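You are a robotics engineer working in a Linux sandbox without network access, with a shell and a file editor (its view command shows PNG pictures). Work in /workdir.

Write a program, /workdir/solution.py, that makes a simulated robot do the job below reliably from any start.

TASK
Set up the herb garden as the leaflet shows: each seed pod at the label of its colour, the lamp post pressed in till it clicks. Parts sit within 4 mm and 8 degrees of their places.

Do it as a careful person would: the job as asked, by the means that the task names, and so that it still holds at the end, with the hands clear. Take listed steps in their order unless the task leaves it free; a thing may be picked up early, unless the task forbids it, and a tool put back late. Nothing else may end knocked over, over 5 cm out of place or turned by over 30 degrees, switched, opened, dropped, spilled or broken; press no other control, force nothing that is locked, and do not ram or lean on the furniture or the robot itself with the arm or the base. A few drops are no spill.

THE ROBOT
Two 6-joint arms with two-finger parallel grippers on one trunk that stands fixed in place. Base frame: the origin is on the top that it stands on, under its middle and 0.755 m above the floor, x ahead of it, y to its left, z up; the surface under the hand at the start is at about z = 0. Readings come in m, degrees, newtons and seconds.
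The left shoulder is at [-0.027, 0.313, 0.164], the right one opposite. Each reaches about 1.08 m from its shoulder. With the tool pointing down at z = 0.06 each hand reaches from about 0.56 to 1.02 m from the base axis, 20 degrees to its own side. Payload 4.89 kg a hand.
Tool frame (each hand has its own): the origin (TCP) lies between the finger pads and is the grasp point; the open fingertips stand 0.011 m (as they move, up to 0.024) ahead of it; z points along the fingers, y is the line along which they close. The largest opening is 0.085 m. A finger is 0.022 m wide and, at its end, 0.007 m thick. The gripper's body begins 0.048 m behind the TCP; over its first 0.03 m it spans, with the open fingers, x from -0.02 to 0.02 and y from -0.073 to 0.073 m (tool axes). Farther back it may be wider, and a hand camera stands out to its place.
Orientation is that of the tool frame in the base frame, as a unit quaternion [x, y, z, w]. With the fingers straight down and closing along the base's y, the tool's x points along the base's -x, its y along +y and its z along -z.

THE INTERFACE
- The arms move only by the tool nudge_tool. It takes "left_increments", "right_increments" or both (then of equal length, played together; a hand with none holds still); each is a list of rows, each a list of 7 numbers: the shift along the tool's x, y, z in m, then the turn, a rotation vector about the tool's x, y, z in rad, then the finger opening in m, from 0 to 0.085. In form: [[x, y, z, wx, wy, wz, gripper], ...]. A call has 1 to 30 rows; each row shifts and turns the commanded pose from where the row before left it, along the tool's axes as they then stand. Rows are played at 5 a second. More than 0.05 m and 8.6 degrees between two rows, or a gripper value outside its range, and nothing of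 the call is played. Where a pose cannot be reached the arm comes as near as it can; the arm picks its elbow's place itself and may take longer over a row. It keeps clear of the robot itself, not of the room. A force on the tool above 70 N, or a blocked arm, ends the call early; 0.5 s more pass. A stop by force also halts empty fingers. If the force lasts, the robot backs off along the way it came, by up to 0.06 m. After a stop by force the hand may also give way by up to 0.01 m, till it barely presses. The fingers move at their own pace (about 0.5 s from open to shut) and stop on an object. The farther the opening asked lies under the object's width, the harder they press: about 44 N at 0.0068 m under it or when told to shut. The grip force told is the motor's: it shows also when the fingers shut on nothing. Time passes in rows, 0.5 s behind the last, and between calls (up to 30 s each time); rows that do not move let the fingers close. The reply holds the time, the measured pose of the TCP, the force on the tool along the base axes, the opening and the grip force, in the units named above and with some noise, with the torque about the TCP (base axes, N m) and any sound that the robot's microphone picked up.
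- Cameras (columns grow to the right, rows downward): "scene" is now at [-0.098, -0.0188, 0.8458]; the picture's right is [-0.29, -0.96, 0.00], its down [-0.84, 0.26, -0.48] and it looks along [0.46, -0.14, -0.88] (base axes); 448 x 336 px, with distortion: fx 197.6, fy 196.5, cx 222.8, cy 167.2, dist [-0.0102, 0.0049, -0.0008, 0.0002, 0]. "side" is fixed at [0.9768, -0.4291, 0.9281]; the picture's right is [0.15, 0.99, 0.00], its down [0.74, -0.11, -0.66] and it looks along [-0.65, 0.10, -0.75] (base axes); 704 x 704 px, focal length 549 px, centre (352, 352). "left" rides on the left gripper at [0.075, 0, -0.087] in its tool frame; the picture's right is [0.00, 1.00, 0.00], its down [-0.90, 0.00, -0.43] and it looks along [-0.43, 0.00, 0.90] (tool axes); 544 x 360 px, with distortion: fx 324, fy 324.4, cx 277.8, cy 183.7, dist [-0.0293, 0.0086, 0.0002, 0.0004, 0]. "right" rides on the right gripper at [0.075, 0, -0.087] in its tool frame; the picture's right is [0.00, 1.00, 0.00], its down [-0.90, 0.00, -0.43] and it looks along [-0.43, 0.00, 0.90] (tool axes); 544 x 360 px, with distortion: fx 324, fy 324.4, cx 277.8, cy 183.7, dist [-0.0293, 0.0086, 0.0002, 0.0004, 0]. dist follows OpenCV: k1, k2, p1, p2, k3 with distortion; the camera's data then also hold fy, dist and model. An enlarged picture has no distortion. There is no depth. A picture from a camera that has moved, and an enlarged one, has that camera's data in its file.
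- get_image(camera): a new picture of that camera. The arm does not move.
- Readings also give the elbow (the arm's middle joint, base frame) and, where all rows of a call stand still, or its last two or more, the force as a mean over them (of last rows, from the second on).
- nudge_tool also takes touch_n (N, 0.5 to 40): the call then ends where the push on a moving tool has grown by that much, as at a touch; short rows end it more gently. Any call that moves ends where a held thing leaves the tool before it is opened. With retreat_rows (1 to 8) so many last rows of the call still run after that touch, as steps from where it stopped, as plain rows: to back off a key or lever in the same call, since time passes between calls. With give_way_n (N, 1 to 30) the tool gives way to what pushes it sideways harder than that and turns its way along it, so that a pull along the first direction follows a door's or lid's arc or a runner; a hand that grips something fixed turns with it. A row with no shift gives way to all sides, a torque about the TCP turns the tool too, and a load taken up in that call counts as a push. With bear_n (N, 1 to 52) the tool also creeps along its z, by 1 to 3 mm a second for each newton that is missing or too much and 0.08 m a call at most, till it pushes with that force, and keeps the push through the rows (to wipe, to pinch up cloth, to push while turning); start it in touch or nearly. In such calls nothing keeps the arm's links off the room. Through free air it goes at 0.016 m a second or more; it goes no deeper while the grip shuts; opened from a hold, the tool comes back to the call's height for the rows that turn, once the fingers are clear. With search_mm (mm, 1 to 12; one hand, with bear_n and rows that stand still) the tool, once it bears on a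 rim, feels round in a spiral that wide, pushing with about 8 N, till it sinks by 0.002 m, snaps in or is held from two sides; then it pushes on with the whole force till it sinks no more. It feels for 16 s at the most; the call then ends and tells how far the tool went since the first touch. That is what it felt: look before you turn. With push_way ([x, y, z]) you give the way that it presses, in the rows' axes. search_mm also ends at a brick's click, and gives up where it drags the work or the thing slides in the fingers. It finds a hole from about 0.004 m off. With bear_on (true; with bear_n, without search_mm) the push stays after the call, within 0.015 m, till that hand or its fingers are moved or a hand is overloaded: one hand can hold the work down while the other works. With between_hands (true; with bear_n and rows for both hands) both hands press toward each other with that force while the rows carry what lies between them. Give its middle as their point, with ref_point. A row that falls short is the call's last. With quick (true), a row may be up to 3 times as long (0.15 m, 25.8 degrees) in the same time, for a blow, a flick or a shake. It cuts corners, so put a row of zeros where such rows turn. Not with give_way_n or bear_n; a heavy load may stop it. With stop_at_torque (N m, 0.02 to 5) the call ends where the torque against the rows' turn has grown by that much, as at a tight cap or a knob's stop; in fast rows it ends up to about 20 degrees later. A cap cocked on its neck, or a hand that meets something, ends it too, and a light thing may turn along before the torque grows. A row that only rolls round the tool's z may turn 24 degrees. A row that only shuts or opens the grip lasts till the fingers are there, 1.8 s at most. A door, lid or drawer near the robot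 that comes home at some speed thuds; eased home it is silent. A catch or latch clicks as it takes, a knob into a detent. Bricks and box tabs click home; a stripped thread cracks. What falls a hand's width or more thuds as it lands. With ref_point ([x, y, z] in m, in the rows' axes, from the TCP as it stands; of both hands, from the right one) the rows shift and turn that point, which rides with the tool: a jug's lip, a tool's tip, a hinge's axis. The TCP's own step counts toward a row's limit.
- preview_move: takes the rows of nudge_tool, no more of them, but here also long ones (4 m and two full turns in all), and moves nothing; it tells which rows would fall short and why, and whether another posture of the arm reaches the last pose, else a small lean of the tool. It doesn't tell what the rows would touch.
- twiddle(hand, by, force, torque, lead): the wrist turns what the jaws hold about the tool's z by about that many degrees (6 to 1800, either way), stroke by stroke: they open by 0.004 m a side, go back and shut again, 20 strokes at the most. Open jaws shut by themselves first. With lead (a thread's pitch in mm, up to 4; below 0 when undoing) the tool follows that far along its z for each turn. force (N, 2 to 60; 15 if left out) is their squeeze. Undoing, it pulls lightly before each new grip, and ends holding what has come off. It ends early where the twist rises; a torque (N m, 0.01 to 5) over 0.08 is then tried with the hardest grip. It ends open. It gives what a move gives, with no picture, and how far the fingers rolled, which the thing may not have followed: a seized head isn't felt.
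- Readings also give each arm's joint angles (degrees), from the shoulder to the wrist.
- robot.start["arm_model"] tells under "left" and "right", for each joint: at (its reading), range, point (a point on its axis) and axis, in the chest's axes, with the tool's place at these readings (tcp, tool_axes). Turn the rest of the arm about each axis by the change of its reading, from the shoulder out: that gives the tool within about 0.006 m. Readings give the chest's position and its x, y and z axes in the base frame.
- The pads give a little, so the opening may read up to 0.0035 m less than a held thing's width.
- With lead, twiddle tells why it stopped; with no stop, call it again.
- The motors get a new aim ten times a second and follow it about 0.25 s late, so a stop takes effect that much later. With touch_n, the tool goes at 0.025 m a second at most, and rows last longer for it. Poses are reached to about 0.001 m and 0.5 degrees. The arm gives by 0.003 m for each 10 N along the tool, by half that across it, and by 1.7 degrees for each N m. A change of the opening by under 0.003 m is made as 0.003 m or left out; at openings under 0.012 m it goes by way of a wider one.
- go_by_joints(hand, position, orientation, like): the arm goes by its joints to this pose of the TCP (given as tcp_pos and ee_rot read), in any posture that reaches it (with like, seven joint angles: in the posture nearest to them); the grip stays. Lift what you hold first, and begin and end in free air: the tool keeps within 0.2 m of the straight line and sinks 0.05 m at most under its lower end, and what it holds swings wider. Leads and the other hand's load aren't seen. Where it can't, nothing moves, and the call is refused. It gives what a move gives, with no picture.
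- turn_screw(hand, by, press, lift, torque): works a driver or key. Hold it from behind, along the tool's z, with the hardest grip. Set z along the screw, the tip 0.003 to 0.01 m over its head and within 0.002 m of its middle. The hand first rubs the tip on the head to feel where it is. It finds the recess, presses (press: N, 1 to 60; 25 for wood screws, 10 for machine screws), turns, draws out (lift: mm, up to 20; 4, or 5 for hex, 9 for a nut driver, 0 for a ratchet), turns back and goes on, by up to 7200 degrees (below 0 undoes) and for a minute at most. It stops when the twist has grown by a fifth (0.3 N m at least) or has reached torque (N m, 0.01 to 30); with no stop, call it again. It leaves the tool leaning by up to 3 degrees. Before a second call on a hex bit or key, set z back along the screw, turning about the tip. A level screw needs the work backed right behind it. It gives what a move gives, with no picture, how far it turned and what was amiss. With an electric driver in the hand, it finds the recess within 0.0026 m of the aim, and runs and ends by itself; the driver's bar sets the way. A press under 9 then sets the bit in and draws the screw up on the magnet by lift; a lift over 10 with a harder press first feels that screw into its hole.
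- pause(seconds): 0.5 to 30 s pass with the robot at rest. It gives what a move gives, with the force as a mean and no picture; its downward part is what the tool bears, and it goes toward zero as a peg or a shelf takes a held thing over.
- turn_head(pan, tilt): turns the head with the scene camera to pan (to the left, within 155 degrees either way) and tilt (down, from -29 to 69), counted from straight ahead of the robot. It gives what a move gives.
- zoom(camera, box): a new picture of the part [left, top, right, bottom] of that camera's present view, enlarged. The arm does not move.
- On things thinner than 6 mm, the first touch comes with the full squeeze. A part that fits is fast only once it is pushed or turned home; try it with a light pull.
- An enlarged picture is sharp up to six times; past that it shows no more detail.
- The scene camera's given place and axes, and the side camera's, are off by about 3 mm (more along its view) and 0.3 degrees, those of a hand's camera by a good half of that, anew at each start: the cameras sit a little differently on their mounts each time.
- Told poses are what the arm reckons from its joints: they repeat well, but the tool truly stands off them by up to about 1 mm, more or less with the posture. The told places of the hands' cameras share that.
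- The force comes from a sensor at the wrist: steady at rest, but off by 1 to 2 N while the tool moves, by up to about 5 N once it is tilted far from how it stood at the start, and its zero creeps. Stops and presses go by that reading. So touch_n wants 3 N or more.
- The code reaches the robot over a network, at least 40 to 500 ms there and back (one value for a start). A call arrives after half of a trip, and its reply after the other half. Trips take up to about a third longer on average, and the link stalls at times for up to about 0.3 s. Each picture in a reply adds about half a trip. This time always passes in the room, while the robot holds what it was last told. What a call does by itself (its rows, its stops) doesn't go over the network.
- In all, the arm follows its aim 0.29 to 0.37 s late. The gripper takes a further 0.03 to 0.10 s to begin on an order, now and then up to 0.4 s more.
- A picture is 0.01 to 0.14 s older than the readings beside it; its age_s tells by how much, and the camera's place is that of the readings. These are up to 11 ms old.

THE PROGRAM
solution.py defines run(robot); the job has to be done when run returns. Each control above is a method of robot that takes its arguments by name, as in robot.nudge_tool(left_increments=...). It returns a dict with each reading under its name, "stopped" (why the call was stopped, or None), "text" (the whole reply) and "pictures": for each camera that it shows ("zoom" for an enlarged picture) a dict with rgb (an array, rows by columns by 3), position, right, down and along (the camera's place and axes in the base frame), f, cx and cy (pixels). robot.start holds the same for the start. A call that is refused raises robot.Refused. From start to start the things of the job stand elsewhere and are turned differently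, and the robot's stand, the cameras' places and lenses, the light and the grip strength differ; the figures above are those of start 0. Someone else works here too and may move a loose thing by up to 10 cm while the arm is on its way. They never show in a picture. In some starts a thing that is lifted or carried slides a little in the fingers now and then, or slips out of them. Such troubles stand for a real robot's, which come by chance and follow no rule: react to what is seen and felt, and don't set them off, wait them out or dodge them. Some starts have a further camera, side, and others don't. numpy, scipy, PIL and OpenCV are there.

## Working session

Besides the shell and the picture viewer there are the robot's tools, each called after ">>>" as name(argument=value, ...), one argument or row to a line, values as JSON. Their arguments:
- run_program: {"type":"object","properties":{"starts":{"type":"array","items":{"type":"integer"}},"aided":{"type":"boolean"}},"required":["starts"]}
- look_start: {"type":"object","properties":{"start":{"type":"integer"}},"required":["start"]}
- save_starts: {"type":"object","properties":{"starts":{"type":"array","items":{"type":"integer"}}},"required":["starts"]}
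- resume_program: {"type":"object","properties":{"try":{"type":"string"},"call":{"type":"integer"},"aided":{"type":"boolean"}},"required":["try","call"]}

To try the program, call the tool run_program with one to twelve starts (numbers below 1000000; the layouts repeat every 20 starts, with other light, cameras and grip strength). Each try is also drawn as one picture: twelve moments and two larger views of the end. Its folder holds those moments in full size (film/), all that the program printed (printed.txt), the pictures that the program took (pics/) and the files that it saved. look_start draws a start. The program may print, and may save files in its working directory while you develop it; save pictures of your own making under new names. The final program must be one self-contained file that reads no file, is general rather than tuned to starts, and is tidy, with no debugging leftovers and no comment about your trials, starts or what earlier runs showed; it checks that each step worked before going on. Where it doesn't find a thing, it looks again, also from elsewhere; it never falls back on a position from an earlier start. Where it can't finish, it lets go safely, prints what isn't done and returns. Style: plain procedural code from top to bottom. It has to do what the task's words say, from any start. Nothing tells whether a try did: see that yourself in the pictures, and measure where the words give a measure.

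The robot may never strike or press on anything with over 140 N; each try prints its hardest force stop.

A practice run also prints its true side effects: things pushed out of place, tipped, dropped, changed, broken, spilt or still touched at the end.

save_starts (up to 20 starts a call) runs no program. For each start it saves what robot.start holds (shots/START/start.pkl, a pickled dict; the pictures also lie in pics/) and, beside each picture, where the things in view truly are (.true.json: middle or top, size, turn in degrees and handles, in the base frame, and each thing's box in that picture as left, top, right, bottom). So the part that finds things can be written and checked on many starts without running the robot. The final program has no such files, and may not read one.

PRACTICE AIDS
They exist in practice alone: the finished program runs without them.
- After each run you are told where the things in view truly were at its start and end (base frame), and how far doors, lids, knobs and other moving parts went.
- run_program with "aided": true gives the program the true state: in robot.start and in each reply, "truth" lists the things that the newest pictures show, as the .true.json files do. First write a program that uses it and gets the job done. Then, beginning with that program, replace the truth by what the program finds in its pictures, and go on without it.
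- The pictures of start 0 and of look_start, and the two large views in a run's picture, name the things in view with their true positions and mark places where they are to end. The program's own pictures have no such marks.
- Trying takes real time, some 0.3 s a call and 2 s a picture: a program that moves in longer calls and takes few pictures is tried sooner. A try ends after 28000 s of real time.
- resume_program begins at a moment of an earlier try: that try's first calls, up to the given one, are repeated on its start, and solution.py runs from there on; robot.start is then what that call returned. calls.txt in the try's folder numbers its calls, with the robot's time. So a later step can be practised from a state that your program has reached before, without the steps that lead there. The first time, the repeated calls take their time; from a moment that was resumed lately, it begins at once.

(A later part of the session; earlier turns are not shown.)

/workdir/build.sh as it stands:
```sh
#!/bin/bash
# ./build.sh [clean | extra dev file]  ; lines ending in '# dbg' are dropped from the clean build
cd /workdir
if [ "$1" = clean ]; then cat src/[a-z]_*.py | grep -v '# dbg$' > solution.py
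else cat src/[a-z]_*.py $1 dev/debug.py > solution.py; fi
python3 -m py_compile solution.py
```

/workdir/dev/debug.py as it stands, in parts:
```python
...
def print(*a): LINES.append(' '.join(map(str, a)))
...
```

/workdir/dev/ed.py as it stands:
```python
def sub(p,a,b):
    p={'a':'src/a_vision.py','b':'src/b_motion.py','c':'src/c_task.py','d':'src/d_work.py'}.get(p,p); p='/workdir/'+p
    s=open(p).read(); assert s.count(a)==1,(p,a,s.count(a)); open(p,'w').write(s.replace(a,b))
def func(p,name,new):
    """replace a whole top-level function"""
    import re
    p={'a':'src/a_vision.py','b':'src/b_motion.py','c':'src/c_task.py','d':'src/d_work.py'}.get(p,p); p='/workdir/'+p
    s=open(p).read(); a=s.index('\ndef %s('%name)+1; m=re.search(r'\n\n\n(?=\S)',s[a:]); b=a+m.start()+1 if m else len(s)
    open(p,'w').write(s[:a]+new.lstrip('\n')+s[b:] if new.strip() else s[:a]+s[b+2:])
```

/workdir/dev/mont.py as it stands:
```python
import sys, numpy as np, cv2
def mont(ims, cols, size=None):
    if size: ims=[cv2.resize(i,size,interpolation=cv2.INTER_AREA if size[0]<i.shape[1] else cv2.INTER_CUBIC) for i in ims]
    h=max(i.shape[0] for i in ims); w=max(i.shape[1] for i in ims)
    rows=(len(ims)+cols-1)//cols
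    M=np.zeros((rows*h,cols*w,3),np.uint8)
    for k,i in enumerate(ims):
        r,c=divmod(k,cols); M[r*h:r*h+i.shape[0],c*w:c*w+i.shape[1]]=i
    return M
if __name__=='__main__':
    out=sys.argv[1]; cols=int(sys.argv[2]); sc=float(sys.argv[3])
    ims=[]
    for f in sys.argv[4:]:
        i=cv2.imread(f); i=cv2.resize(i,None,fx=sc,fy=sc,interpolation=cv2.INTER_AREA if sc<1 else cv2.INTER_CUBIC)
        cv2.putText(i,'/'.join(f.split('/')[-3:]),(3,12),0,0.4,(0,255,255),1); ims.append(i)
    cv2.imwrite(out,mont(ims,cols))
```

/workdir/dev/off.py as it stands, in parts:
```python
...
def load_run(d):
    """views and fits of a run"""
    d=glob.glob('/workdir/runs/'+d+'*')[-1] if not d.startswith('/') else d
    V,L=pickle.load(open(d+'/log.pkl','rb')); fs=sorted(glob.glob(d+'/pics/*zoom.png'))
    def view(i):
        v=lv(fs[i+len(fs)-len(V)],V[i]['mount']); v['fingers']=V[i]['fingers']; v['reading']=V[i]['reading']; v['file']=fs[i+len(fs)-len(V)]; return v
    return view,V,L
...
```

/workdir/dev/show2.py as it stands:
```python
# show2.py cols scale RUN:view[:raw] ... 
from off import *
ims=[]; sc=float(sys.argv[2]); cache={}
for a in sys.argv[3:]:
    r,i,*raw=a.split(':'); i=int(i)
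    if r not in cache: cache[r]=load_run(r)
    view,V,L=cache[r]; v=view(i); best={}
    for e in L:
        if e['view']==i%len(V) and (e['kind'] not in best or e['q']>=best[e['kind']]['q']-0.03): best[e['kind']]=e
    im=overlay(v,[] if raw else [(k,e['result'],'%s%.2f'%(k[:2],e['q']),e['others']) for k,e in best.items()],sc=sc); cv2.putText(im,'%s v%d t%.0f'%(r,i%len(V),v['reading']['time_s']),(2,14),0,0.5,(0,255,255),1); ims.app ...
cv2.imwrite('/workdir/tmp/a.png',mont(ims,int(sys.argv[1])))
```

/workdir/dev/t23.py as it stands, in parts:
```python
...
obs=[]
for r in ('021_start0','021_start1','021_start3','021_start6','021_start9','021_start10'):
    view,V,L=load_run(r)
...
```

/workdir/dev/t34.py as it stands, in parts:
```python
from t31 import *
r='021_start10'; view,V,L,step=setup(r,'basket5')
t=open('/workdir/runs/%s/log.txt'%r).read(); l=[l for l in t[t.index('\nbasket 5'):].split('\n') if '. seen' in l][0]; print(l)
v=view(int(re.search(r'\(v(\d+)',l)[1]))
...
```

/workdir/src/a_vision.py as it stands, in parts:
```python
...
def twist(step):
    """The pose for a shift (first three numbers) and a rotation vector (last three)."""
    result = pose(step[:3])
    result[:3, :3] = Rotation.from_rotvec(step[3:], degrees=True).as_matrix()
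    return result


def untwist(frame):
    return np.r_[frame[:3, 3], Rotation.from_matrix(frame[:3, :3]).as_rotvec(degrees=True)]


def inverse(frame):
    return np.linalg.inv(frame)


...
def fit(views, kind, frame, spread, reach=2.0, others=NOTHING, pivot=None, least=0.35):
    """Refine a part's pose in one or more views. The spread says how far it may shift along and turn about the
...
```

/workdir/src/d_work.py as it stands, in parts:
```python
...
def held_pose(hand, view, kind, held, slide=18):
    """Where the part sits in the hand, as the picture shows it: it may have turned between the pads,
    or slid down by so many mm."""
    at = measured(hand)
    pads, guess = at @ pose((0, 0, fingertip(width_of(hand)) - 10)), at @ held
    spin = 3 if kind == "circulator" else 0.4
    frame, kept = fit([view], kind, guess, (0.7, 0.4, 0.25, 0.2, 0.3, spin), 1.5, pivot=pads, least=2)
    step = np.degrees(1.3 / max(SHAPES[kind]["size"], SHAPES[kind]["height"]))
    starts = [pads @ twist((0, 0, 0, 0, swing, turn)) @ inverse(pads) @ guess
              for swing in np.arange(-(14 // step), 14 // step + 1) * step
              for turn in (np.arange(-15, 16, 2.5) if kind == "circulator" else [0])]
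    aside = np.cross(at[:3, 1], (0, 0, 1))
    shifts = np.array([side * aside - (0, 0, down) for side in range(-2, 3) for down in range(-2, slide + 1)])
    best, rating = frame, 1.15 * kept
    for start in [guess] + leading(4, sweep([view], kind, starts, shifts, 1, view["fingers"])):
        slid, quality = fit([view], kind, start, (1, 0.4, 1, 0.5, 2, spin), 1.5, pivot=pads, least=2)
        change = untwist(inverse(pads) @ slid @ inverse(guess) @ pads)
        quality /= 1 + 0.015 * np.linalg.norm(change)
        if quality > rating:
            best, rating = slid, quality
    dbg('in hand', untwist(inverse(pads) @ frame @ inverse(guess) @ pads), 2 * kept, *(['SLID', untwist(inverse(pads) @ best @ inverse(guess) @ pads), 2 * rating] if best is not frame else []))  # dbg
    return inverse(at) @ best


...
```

View /workdir/runs/023_start28/film.png

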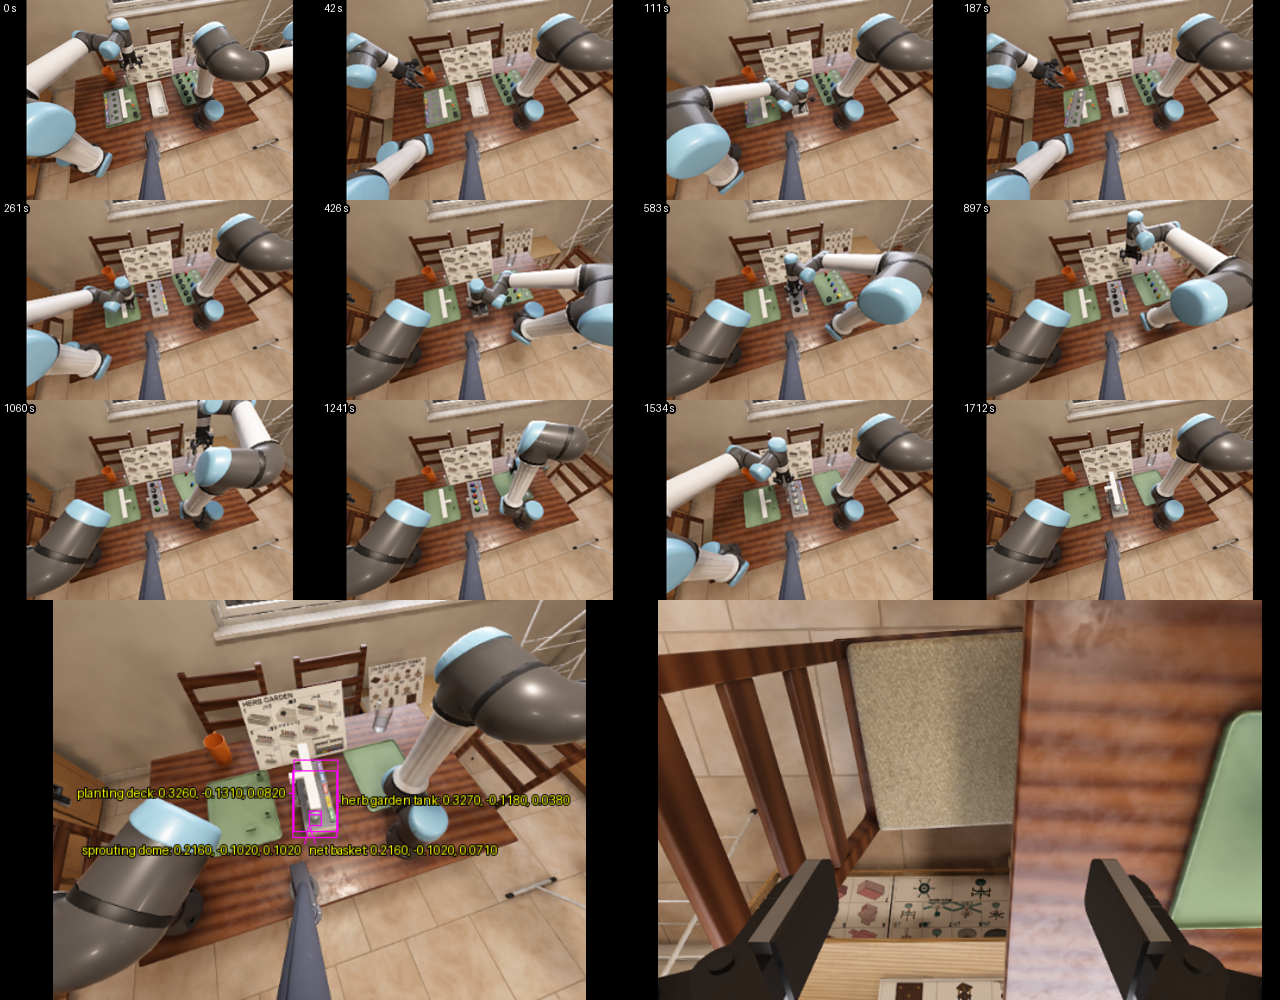

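```bash
cd /workdir; python3 dev/story.py 023_start28 "pod 1" 200; grep -A22 "^lamp" runs/023_start28/log.txt | grep -v "^    \[" | cut -c1-150 | tail -14; ./build.sh; cp -r src src_v6
```

```text
pod 1: OK v24 
pod 2: OK v29 
pod 3: OK v34 
pod 4: OK v39 
pod 5: OK v44 
dome 1: OK v50 
dome 2: OK v56 
dome 3: NATURAL fallen(433,-264,21)0/1.1 (431,-269,62)173/0.9 (436,-253,22)172/0.6 v61 ex[435 -262 17]t1 l-1 q0.8T v63 OK v67 
dome 4: OK v73 
dome 5: OK v79 
post: SLID [1.5 0.9 18.1 0.6 0.4 0.0] v84 OK v90 
lamp: OK v92 OK v93 OK v94 OK v95 OK v96 SLID [-0.6 0.2 2.2 -0.0 -0.1 0.0] v100 OK v104 
The herb garden is set up.: 
:
  . seen lam(375,88)1.38 (v98 t1625)
  . plan lamp at [375.01  87.76   6.55] cost -11.26 depth 16.0 tilts 0.01 0.0 turns 118.87 -48.61 refused 0 (v98 t1625)
  . hover lamp [374.01  87.69   5.45] moved [ 1.    0.07 -1.1  -0.    0.05  0.02] 0.94 (v99 t1632)
  . grip 22.7 28.2 [-0.06 -0.13  0.3   0.04 -0.01  0.14] [-2.1, 0.1, 2.0] (v99 t1639)
  . way [ 71. 121. 146. 196. 221. 246.] (v99 t1639)
  . in hand [ 0.55  0.41  0.15 -0.02  0.06  0.1 ] 0.12 SLID [-0.65  0.25  2.24 -0.05 -0.16  0.03] 0.15 (v100 t1652)
  . sight post [ 0.66 -0.79 -0.    0.01  0.05  0.82] 0.45 (v100 t1652)
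  . in hand [ 0.24 -0.06  0.03 -0.02 -0.   -0.03] 0.12 (v101 t1654)
  . sight post [-0.51  0.32 -0.    0.03  0.05  1.18] 0.56 (v101 t1654)
  CP overlamp t=1653.5
  .   at 18 [-0.04  0.36 19.99  0.04 -0.12  0.23] [-1.5, 0.7, 2.8] (v101 t1661)
  .   felt [ 0.57 -2.67 20.    0.12 -0.03 -0.66] [2.1, 1.1, 7.7] (v101 t1679)
  . way [221. 246.] (v101 t1679)
  . in hand [-0.35 -0.21 -0.12  0.01 -0.09 -0.02] 0.15 (v102 t1682)
```

```bash
cd /workdir; sed -n '/^post/,$p' runs/023_start28/log.txt | grep -v "check\|seen" | cut -c1-170 | grep -v "press" | tail -42; cd dev; python3 show2.py 2 1.5 023_start28:100 023_start28:101 023_start28:102 023_start28:103
```

```text
  . hover post [499.25  68.15   4.26] moved [ 0.45 -0.38 -1.42 -0.21  0.01  4.47] 0.75 (v87 t1567)
  . grip 12.0 28.8 [ 0.2  -0.21 -0.31 -0.08  0.02  0.24] [-1.4, -0.2, 1.0] (v87 t1574)
  . way [64. 89.] (v87 t1574)
  . in hand [ 1.01  0.44  0.18 -0.07 -0.19  0.04] 0.25 (v88 t1579)
  . sight socket [-0.08  0.6   0.   -0.   -0.    0.51] 1.0 (v88 t1579)
  . in hand [-0.28  0.44 -0.03  0.26 -0.26  0.09] 0.28 (v89 t1582)
  . sight socket [ 0.03 -0.48  0.01  0.   -0.   -0.31] 0.98 (v89 t1582)
  CP overpost t=1582.2
  .   at 36 [ 0.1   0.32 36.42  0.17  0.02  0.18] [-1.0, -0.7, 0.6] (v89 t1588)
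  .   at 4 [0.02 0.73 3.72 0.17 0.13 0.18] [-1.8, -0.9, 0.4] (v89 t1591)
    [left t=1592] [333.3 -57.4 191.4] [-1.4, -0.3, 0.7] stopped in row 5 (left hand): TOUCH
  .   at -3 [0.04 0.53 1.42 0.17 0.13 0.18] [-1.4, -0.3, 0.7] (v89 t1592)
    [left t=1602] [332.7 -55.8 235.2] [-1.2, -0.6, 1.8] stopped in row 8 (left hand): TOUCH
    [left t=1609] [333.  -56.3 234.1] [-1.5, 0.9, 19.5] heard: snap
  CP post t=1611.1
lamp
  . sight deck [ 0.28  0.3  -0.02  0.01 -0.03  0.02] 0.92 (v91 t1615)
  . sight deck [-0.32 -0.14 -0.02  0.01 -0.04  0.02] 0.93 (v97 t1621)
  . plan lamp at [375.01  87.76   6.55] cost -11.26 depth 16.0 tilts 0.01 0.0 turns 118.87 -48.61 refused 0 (v98 t1625)
  . hover lamp [374.01  87.69   5.45] moved [ 1.    0.07 -1.1  -0.    0.05  0.02] 0.94 (v99 t1632)
  . grip 22.7 28.2 [-0.06 -0.13  0.3   0.04 -0.01  0.14] [-2.1, 0.1, 2.0] (v99 t1639)
  . way [ 71. 121. 146. 196. 221. 246.] (v99 t1639)
  . in hand [ 0.55  0.41  0.15 -0.02  0.06  0.1 ] 0.12 SLID [-0.65  0.25  2.24 -0.05 -0.16  0.03] 0.15 (v100 t1652)
  . sight post [ 0.66 -0.79 -0.    0.01  0.05  0.82] 0.45 (v100 t1652)
  . in hand [ 0.24 -0.06  0.03 -0.02 -0.   -0.03] 0.12 (v101 t1654)
  . sight post [-0.51  0.32 -0.    0.03  0.05  1.18] 0.56 (v101 t1654)
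  CP overlamp t=1653.5
  .   at 18 [-0.04  0.36 19.99  0.04 -0.12  0.23] [-1.5, 0.7, 2.8] (v101 t1661)
    [left t=1679] [332.7 -64.7 240.2] [2.1, 1.1, 7.7] the left tool went since the first touch: [0.0002, -0.0031, -0.0001]
  .   felt [ 0.57 -2.67 20.    0.12 -0.03 -0.66] [2.1, 1.1, 7.7] (v101 t1679)
  . way [221. 246.] (v101 t1679)
  . in hand [-0.35 -0.21 -0.12  0.01 -0.09 -0.02] 0.15 (v102 t1682)
  . sight post [ 0.04  0.46 -0.    0.03 -0.01 -1.3 ] 0.41 (v102 t1682)
  . in hand [ 0.1   0.5   0.03 -0.01  0.    0.09] 0.12 (v103 t1684)
  . sight post [ 0.09 -0.38 -0.    0.01  0.05  0.35] 0.54 (v103 t1684)
  CP overlamp t=1684.0
  .   at 18 [ 0.17  0.19 19.98 -0.02  0.09  0.05] [-1.1, -0.5, 3.7] (v103 t1692)
    [left t=1698] [332.3 -62.5 218.2] [0.1, -0.8, 1.4] the left tool went since the first touch: [-0.0003, -0.0008, -0.022] | stopped in row 8 (left hand): it sank and be
  .   felt [ 0.17 -0.89 -1.94 -0.26  0.   -0.28] [0.1, -0.8, 1.4] (v103 t1698)
  .   at -3 [ 0.32 -0.93 -1.95 -0.34 -0.08 -0.28] [-0.4, -0.5, 3.2] (v103 t1699)
  CP lamp t=1704.8
The herb garden is set up.
```

View /workdir/tmp/a.png

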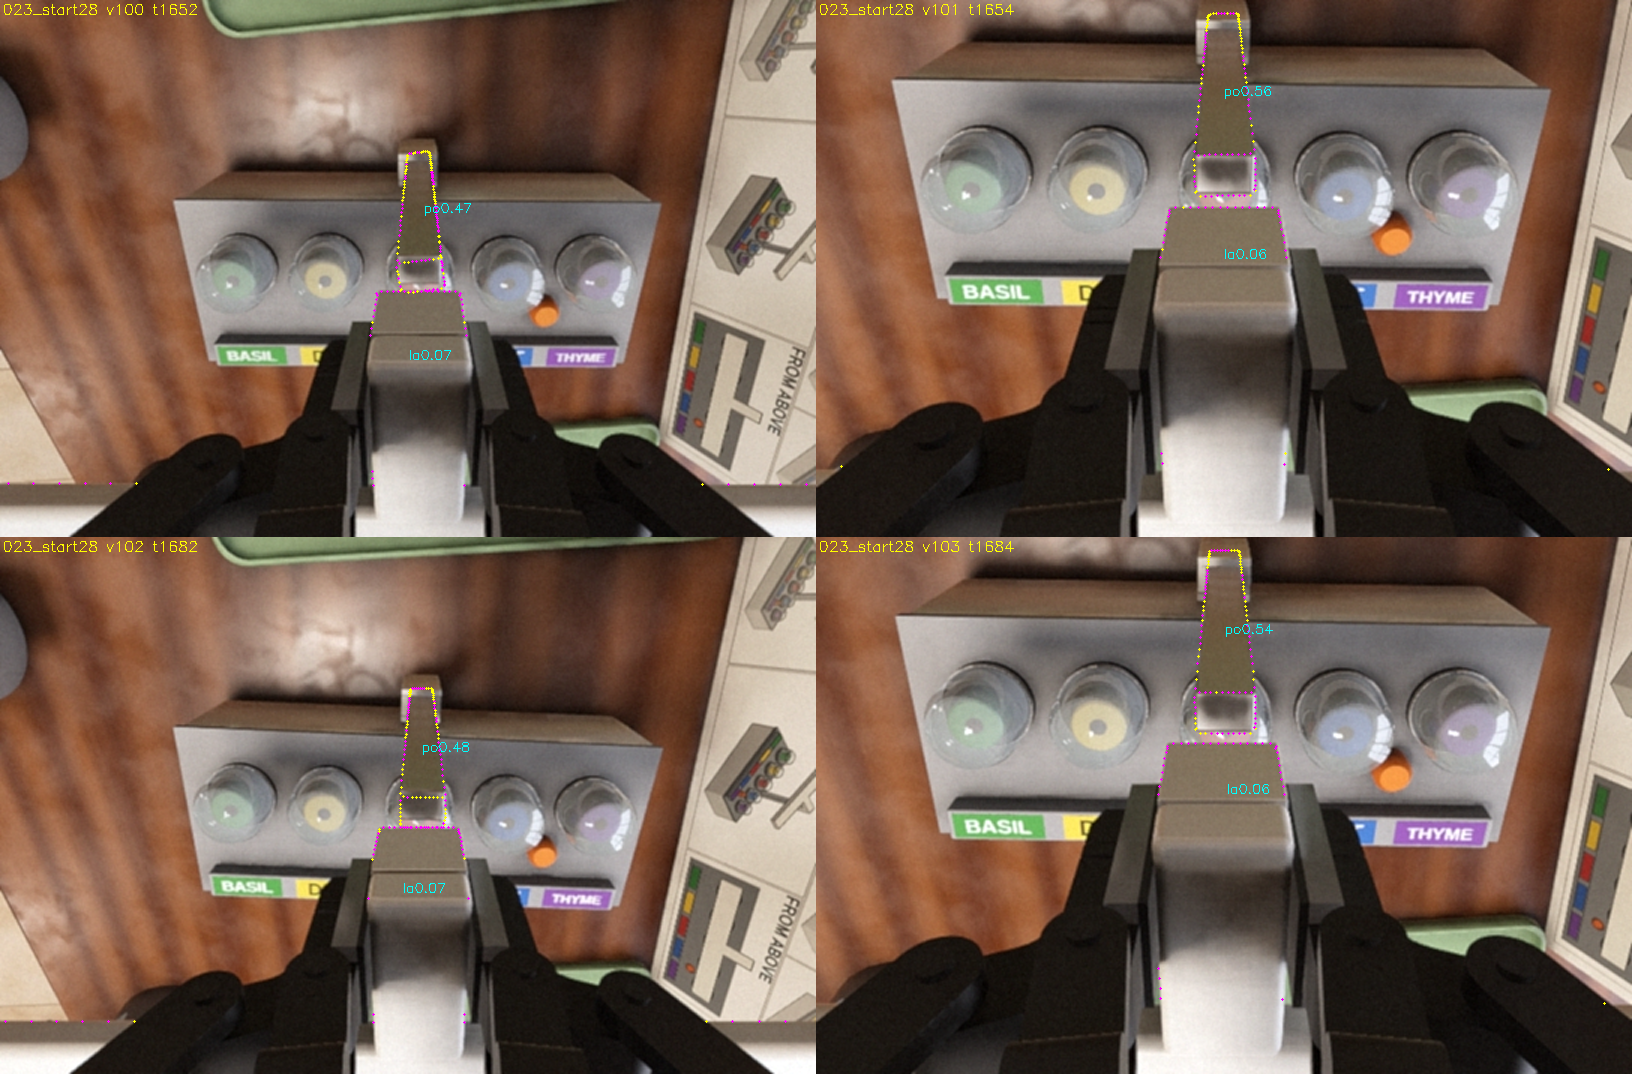

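```bash
cd /workdir/dev; cat > t35.py <<'E'
from off import *
for r in ['021_start0','021_start1','021_start3','021_start6','021_start9','021_start10','023_start28']:
    view,V,L=load_run(r)
    es=[e for e in L if e['kind']=='lamp' and e['pivot'] is not None]
    e=es[0]; v=view(e['view']); pads=e['pivot']; g=e['guess']
    t=open('/workdir/runs/%s/log.txt'%r).read(); t=t[t.index('\nlamp'):]
    print(r,[l[8:62] for l in t.split('\n') if '  at ' in l][-1:], [l[8:62] for l in t.split('\n') if 'felt' in l][:1])
    for name,spread,starts in (('kept',(0.7,0.4,0.25,0.2,0.3,0.4),[(0,0)]),('swing',(0.7,0.4,0.25,0.2,1.5,0.4),[(0,s) for s in (-2,-1,0,1,2)]),('free',(1,0.4,1,0.5,2,.4),[(z,0) for z in (0,1,2,3,4,5)])):
        fs=[fit([v],'lamp',pads@twist((0,0,z,0,s,0))@inverse(pads)@g,spread,1.5,pivot=pads,least=2) for z,s in starts]
        f,q=max(fs,key=lambda h:h[1]); print('    ',name,untwist(inverse(pads)@f@inverse(g)@pads),round(2*q,3))
E
python3 t35.py
```

```text
021_start0 [' -3 [-0.18 -0.52  1.25 -0.92  0.16  0.06] [0.8, 0.2, 1'] ['lt [-0.18 -0.62  1.25 -0.92  0.16  0.06] [1.0, -0.1, 2']
     kept [ 0.08 -0.4   0.15 -0.05  0.06  0.14] 0.133
     swing [-0.31 -0.43  0.09 -0.06  1.82  0.16] 0.14
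     free [-0.38 -0.43  1.14 -0.14 -0.55  0.06] 0.143
021_start1 [' -3 [ 0.86  0.63  0.61  1.32  0.24 -0.16] [0.9, -0.6, '] ['lt [ 0.69  0.74  0.61  1.32  0.24 -0.16] [1.1, -0.3, 1']
     kept [ 0.73  0.98  0.25 -0.    0.09  0.23] 0.171
     swing [0.58 0.98 0.24 0.03 1.62 0.11] 0.181
     free [0.18 0.99 1.19 0.1  0.54 0.16] 0.177
021_start3 [' -3 [-0.15 -0.03  0.95 -0.05  0.16 -0.07] [0.0, 0.2, 1'] []
     kept [ 1.42 -0.99  0.26 -0.01  0.11 -0.12] 0.164
     swing [ 1.34 -0.98  0.26 -0.    0.53 -0.15] 0.16
     free [ 0.92 -1.01  1.26  0.   -0.15 -0.19] 0.167
021_start6 [' -3 [0.07 0.19 0.67 0.19 0.01 0.27] [0.4, -0.1, -0.9] '] []
     kept [ 0.74  1.09  0.25  0.08  0.1  -0.  ] 0.181
     swing [0.62 1.03 0.24 0.05 0.6  0.04] 0.191
     free [ 0.28  1.01  1.12  0.07 -0.03  0.2 ] 0.195
021_start9 [' -3 [-0.05 -0.27  0.16 -0.42 -0.06 -0.23] [-0.7, 0.1, '] ['lt [ 0.04 -0.38  0.16 -0.42 -0.06 -0.23] [-0.3, -0.5, ']
     kept [ 0.09 -0.32  0.06  0.1   0.02 -0.35] 0.123
     swing [-0.12 -0.33  0.09  0.06  1.83 -0.25] 0.133
     free [-0.49 -0.34  1.35  0.18  0.03 -0.15] 0.137
021_start10 [] []
     kept [ 0.11 -0.03  0.    0.03 -0.44  0.09] 0.215
     swing [-0.61  0.14  0.27 -0.13 -1.37 -0.23] 0.222
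     free [-0.86  0.24  0.55 -0.5  -1.73 -0.28] 0.225
023_start28 [' -3 [ 0.32 -0.93 -1.95 -0.34 -0.08 -0.28] [-0.4, -0.5,'] ['lt [ 0.57 -2.67 20.    0.12 -0.03 -0.66] [2.1, 1.1, 7.']
     kept [ 0.55  0.41  0.15 -0.02  0.06  0.1 ] 0.119
     swing [0.39 0.31 0.18 0.01 1.5  0.01] 0.143
     free [-0.44  0.25  2.41 -0.05 -1.35  0.03] 0.157
```

```bash
cd /workdir; for r in runs/016_* runs/021_* runs/022_* runs/023_*; do awk -v r=${r:5} '/^[a-z]/{name=$1 $2} /SLID/{s=$0; sub(/.*\] /,"",s); k=$0; sub(/ SLID.*/,"",k); sub(/.*\] /,"",k); v=$0; sub(/.*SLID /,"",v); gsub(/ +/," ",v); print r, name, "kept", k, v}' $r/log.txt; done | cut -c1-110
```

```text
016_start0 dome5 kept 0.73 [ 0.03 0.15 -0.29 0.34 -2.98 0.05] 1.02 (v87 t728)
016_start0 dome5 kept 0.76 [ 0.33 -0.12 -0.09 0.21 -2.83 0.04] 1.02 (v88 t737)
016_start10 pod2 kept 0.47 [-0.29 -0.36 0.77 0.16 1.14 0.04] 0.62 (v52 t393)
016_start10 dome1 kept 0.55 [-0.97 0.11 0.31 0.22 5.71 -0. ] 0.71 (v69 t529)
016_start10 dome3 kept 0.62 [ 0.53 0.09 0.2 0.19 -3.01 0. ] 0.86 (v80 t623)
016_start3 basket1 kept 0.4 [ 0.53 0.12 -2.56 -0.29 0.59 0. ] 0.61 (v25 t210)
016_start3 post kept 0.19 [ 5.81 -0.59 -5.86 -0.28 0.81 -0.09] 0.35 (v89 t798)
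016_start3 post kept 0.12 [-8.36 -0.6 14.5 0.01 -1.47 -0.11] 0.26 (v90 t800)
016_start6 deck kept 0.2 [-1.88 0.24 1.67 1.9 2.1 0.28] 0.28 (v20 t162)
021_start0 pod2 kept 0.5 [-0.34 0.18 0.54 -0.03 1. -0.01] 0.61 (v50 t410)
021_start0 lamp kept 0.19 [-0.01 -0.49 -0.54 -0.22 1.5 0.05] 0.24 (v108 t856)
021_start1 deck kept 0.07 [ 0.99 1.11 8.88 -0.15 -0.04 -0.07] 0.26 (v12 t121)
021_start1 pod2 kept 0.52 [-1.07 -0. 1.61 -0.02 1.27 -0. ] 0.63 (v50 t473)
021_start1 dome5 kept 0.31 [-2.93 -0.09 -2.05 -0.35 -8.44 -0.04] 0.59 (v88 t822)
021_start1 lamp kept 0.24 [ 0.71 0.99 -0.17 0.16 1.48 0.12] 0.29 (v104 t943)
021_start10 basket5 kept 0.32 [-0.46 0.04 -2.21 0.04 0.02 0.01] 0.47 (v43 t320)
021_start10 pod2 kept 0.52 [-0.93 -0.28 2.03 0.11 1.57 0.02] 0.6 (v52 t394)
021_start3 gauge kept 0.59 [ 0.63 -0.22 -1.31 -1.01 -1.23 0.02] 0.7 (v18 t164)
021_start3 post kept 0.19 [ 0.66 -0.36 -2.59 0.05 -1.04 -0.05] 0.22 (v93 t806)
021_start3 lamp kept 0.18 [ 1.23 -0.96 -0.01 -0.13 1.7 -0.17] 0.25 (v104 t874)
021_start6 circulator kept 0.29 [-0.59 0.35 -0.41 -0.02 1.4 -1.7 ] 0.34 (v7 t50)
021_start6 pod2 kept 0.49 [ 0.56 -0.14 -1.64 0.02 0.81 0. ] 0.6 (v51 t411)
021_start6 post kept 0.26 [-2.02 0.84 1.85 0.16 -0.07 0.01] 0.34 (v94 t756)
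021_start6 lamp kept 0.22 [ 0.44 0.98 -0.22 0.18 1.73 0.12] 0.26 (v107 t823)
022_start24 circulator kept 0.1 [-3.25 -0.15 -0.47 -0.12 8.09 -1. ] 0.25 (v13 t138)
022_start25 circulator kept 0.32 [ 0.43 0.11 0.8 0.05 -1.11 -0.1 ] 0.43 (v68 t700)
022_start27 deck kept 0.19 [0.25 1.16 0.3 2.1 1.58 0.28] 0.28 (v40 t462)
022_start27 pod2 kept 0.44 [ 1.05 1.34 -1.44 0.13 1.19 0.05] 0.6 (v92 t910)
022_start33 pod2 kept 0.53 [-0.84 -0.29 1.97 0.09 1.67 0.02] 0.64 (v84 t792)
023_start28 post kept 0.16 [ 1.51 0.91 18.15 0.62 0.42 0.03] 0.28 (v84 t1541)
023_start28 lamp kept 0.12 [-0.65 0.25 2.24 -0.05 -0.16 0.03] 0.15 (v100 t1652)
```

```bash
cd /workdir/dev; python3 - <<'E'
from ed import *
sub('d','''        quality /= 1 + 0.015 * np.linalg.norm(change)
''','''        quality /= 1 + 0.015 * np.linalg.norm(change) + 0.25 * (np.linalg.norm(change[:3]) > 1.5)
''')
E
cd ..; ./build.sh; rm -r src_v6; cp -r src src_v6
```

```text
(no output)
```

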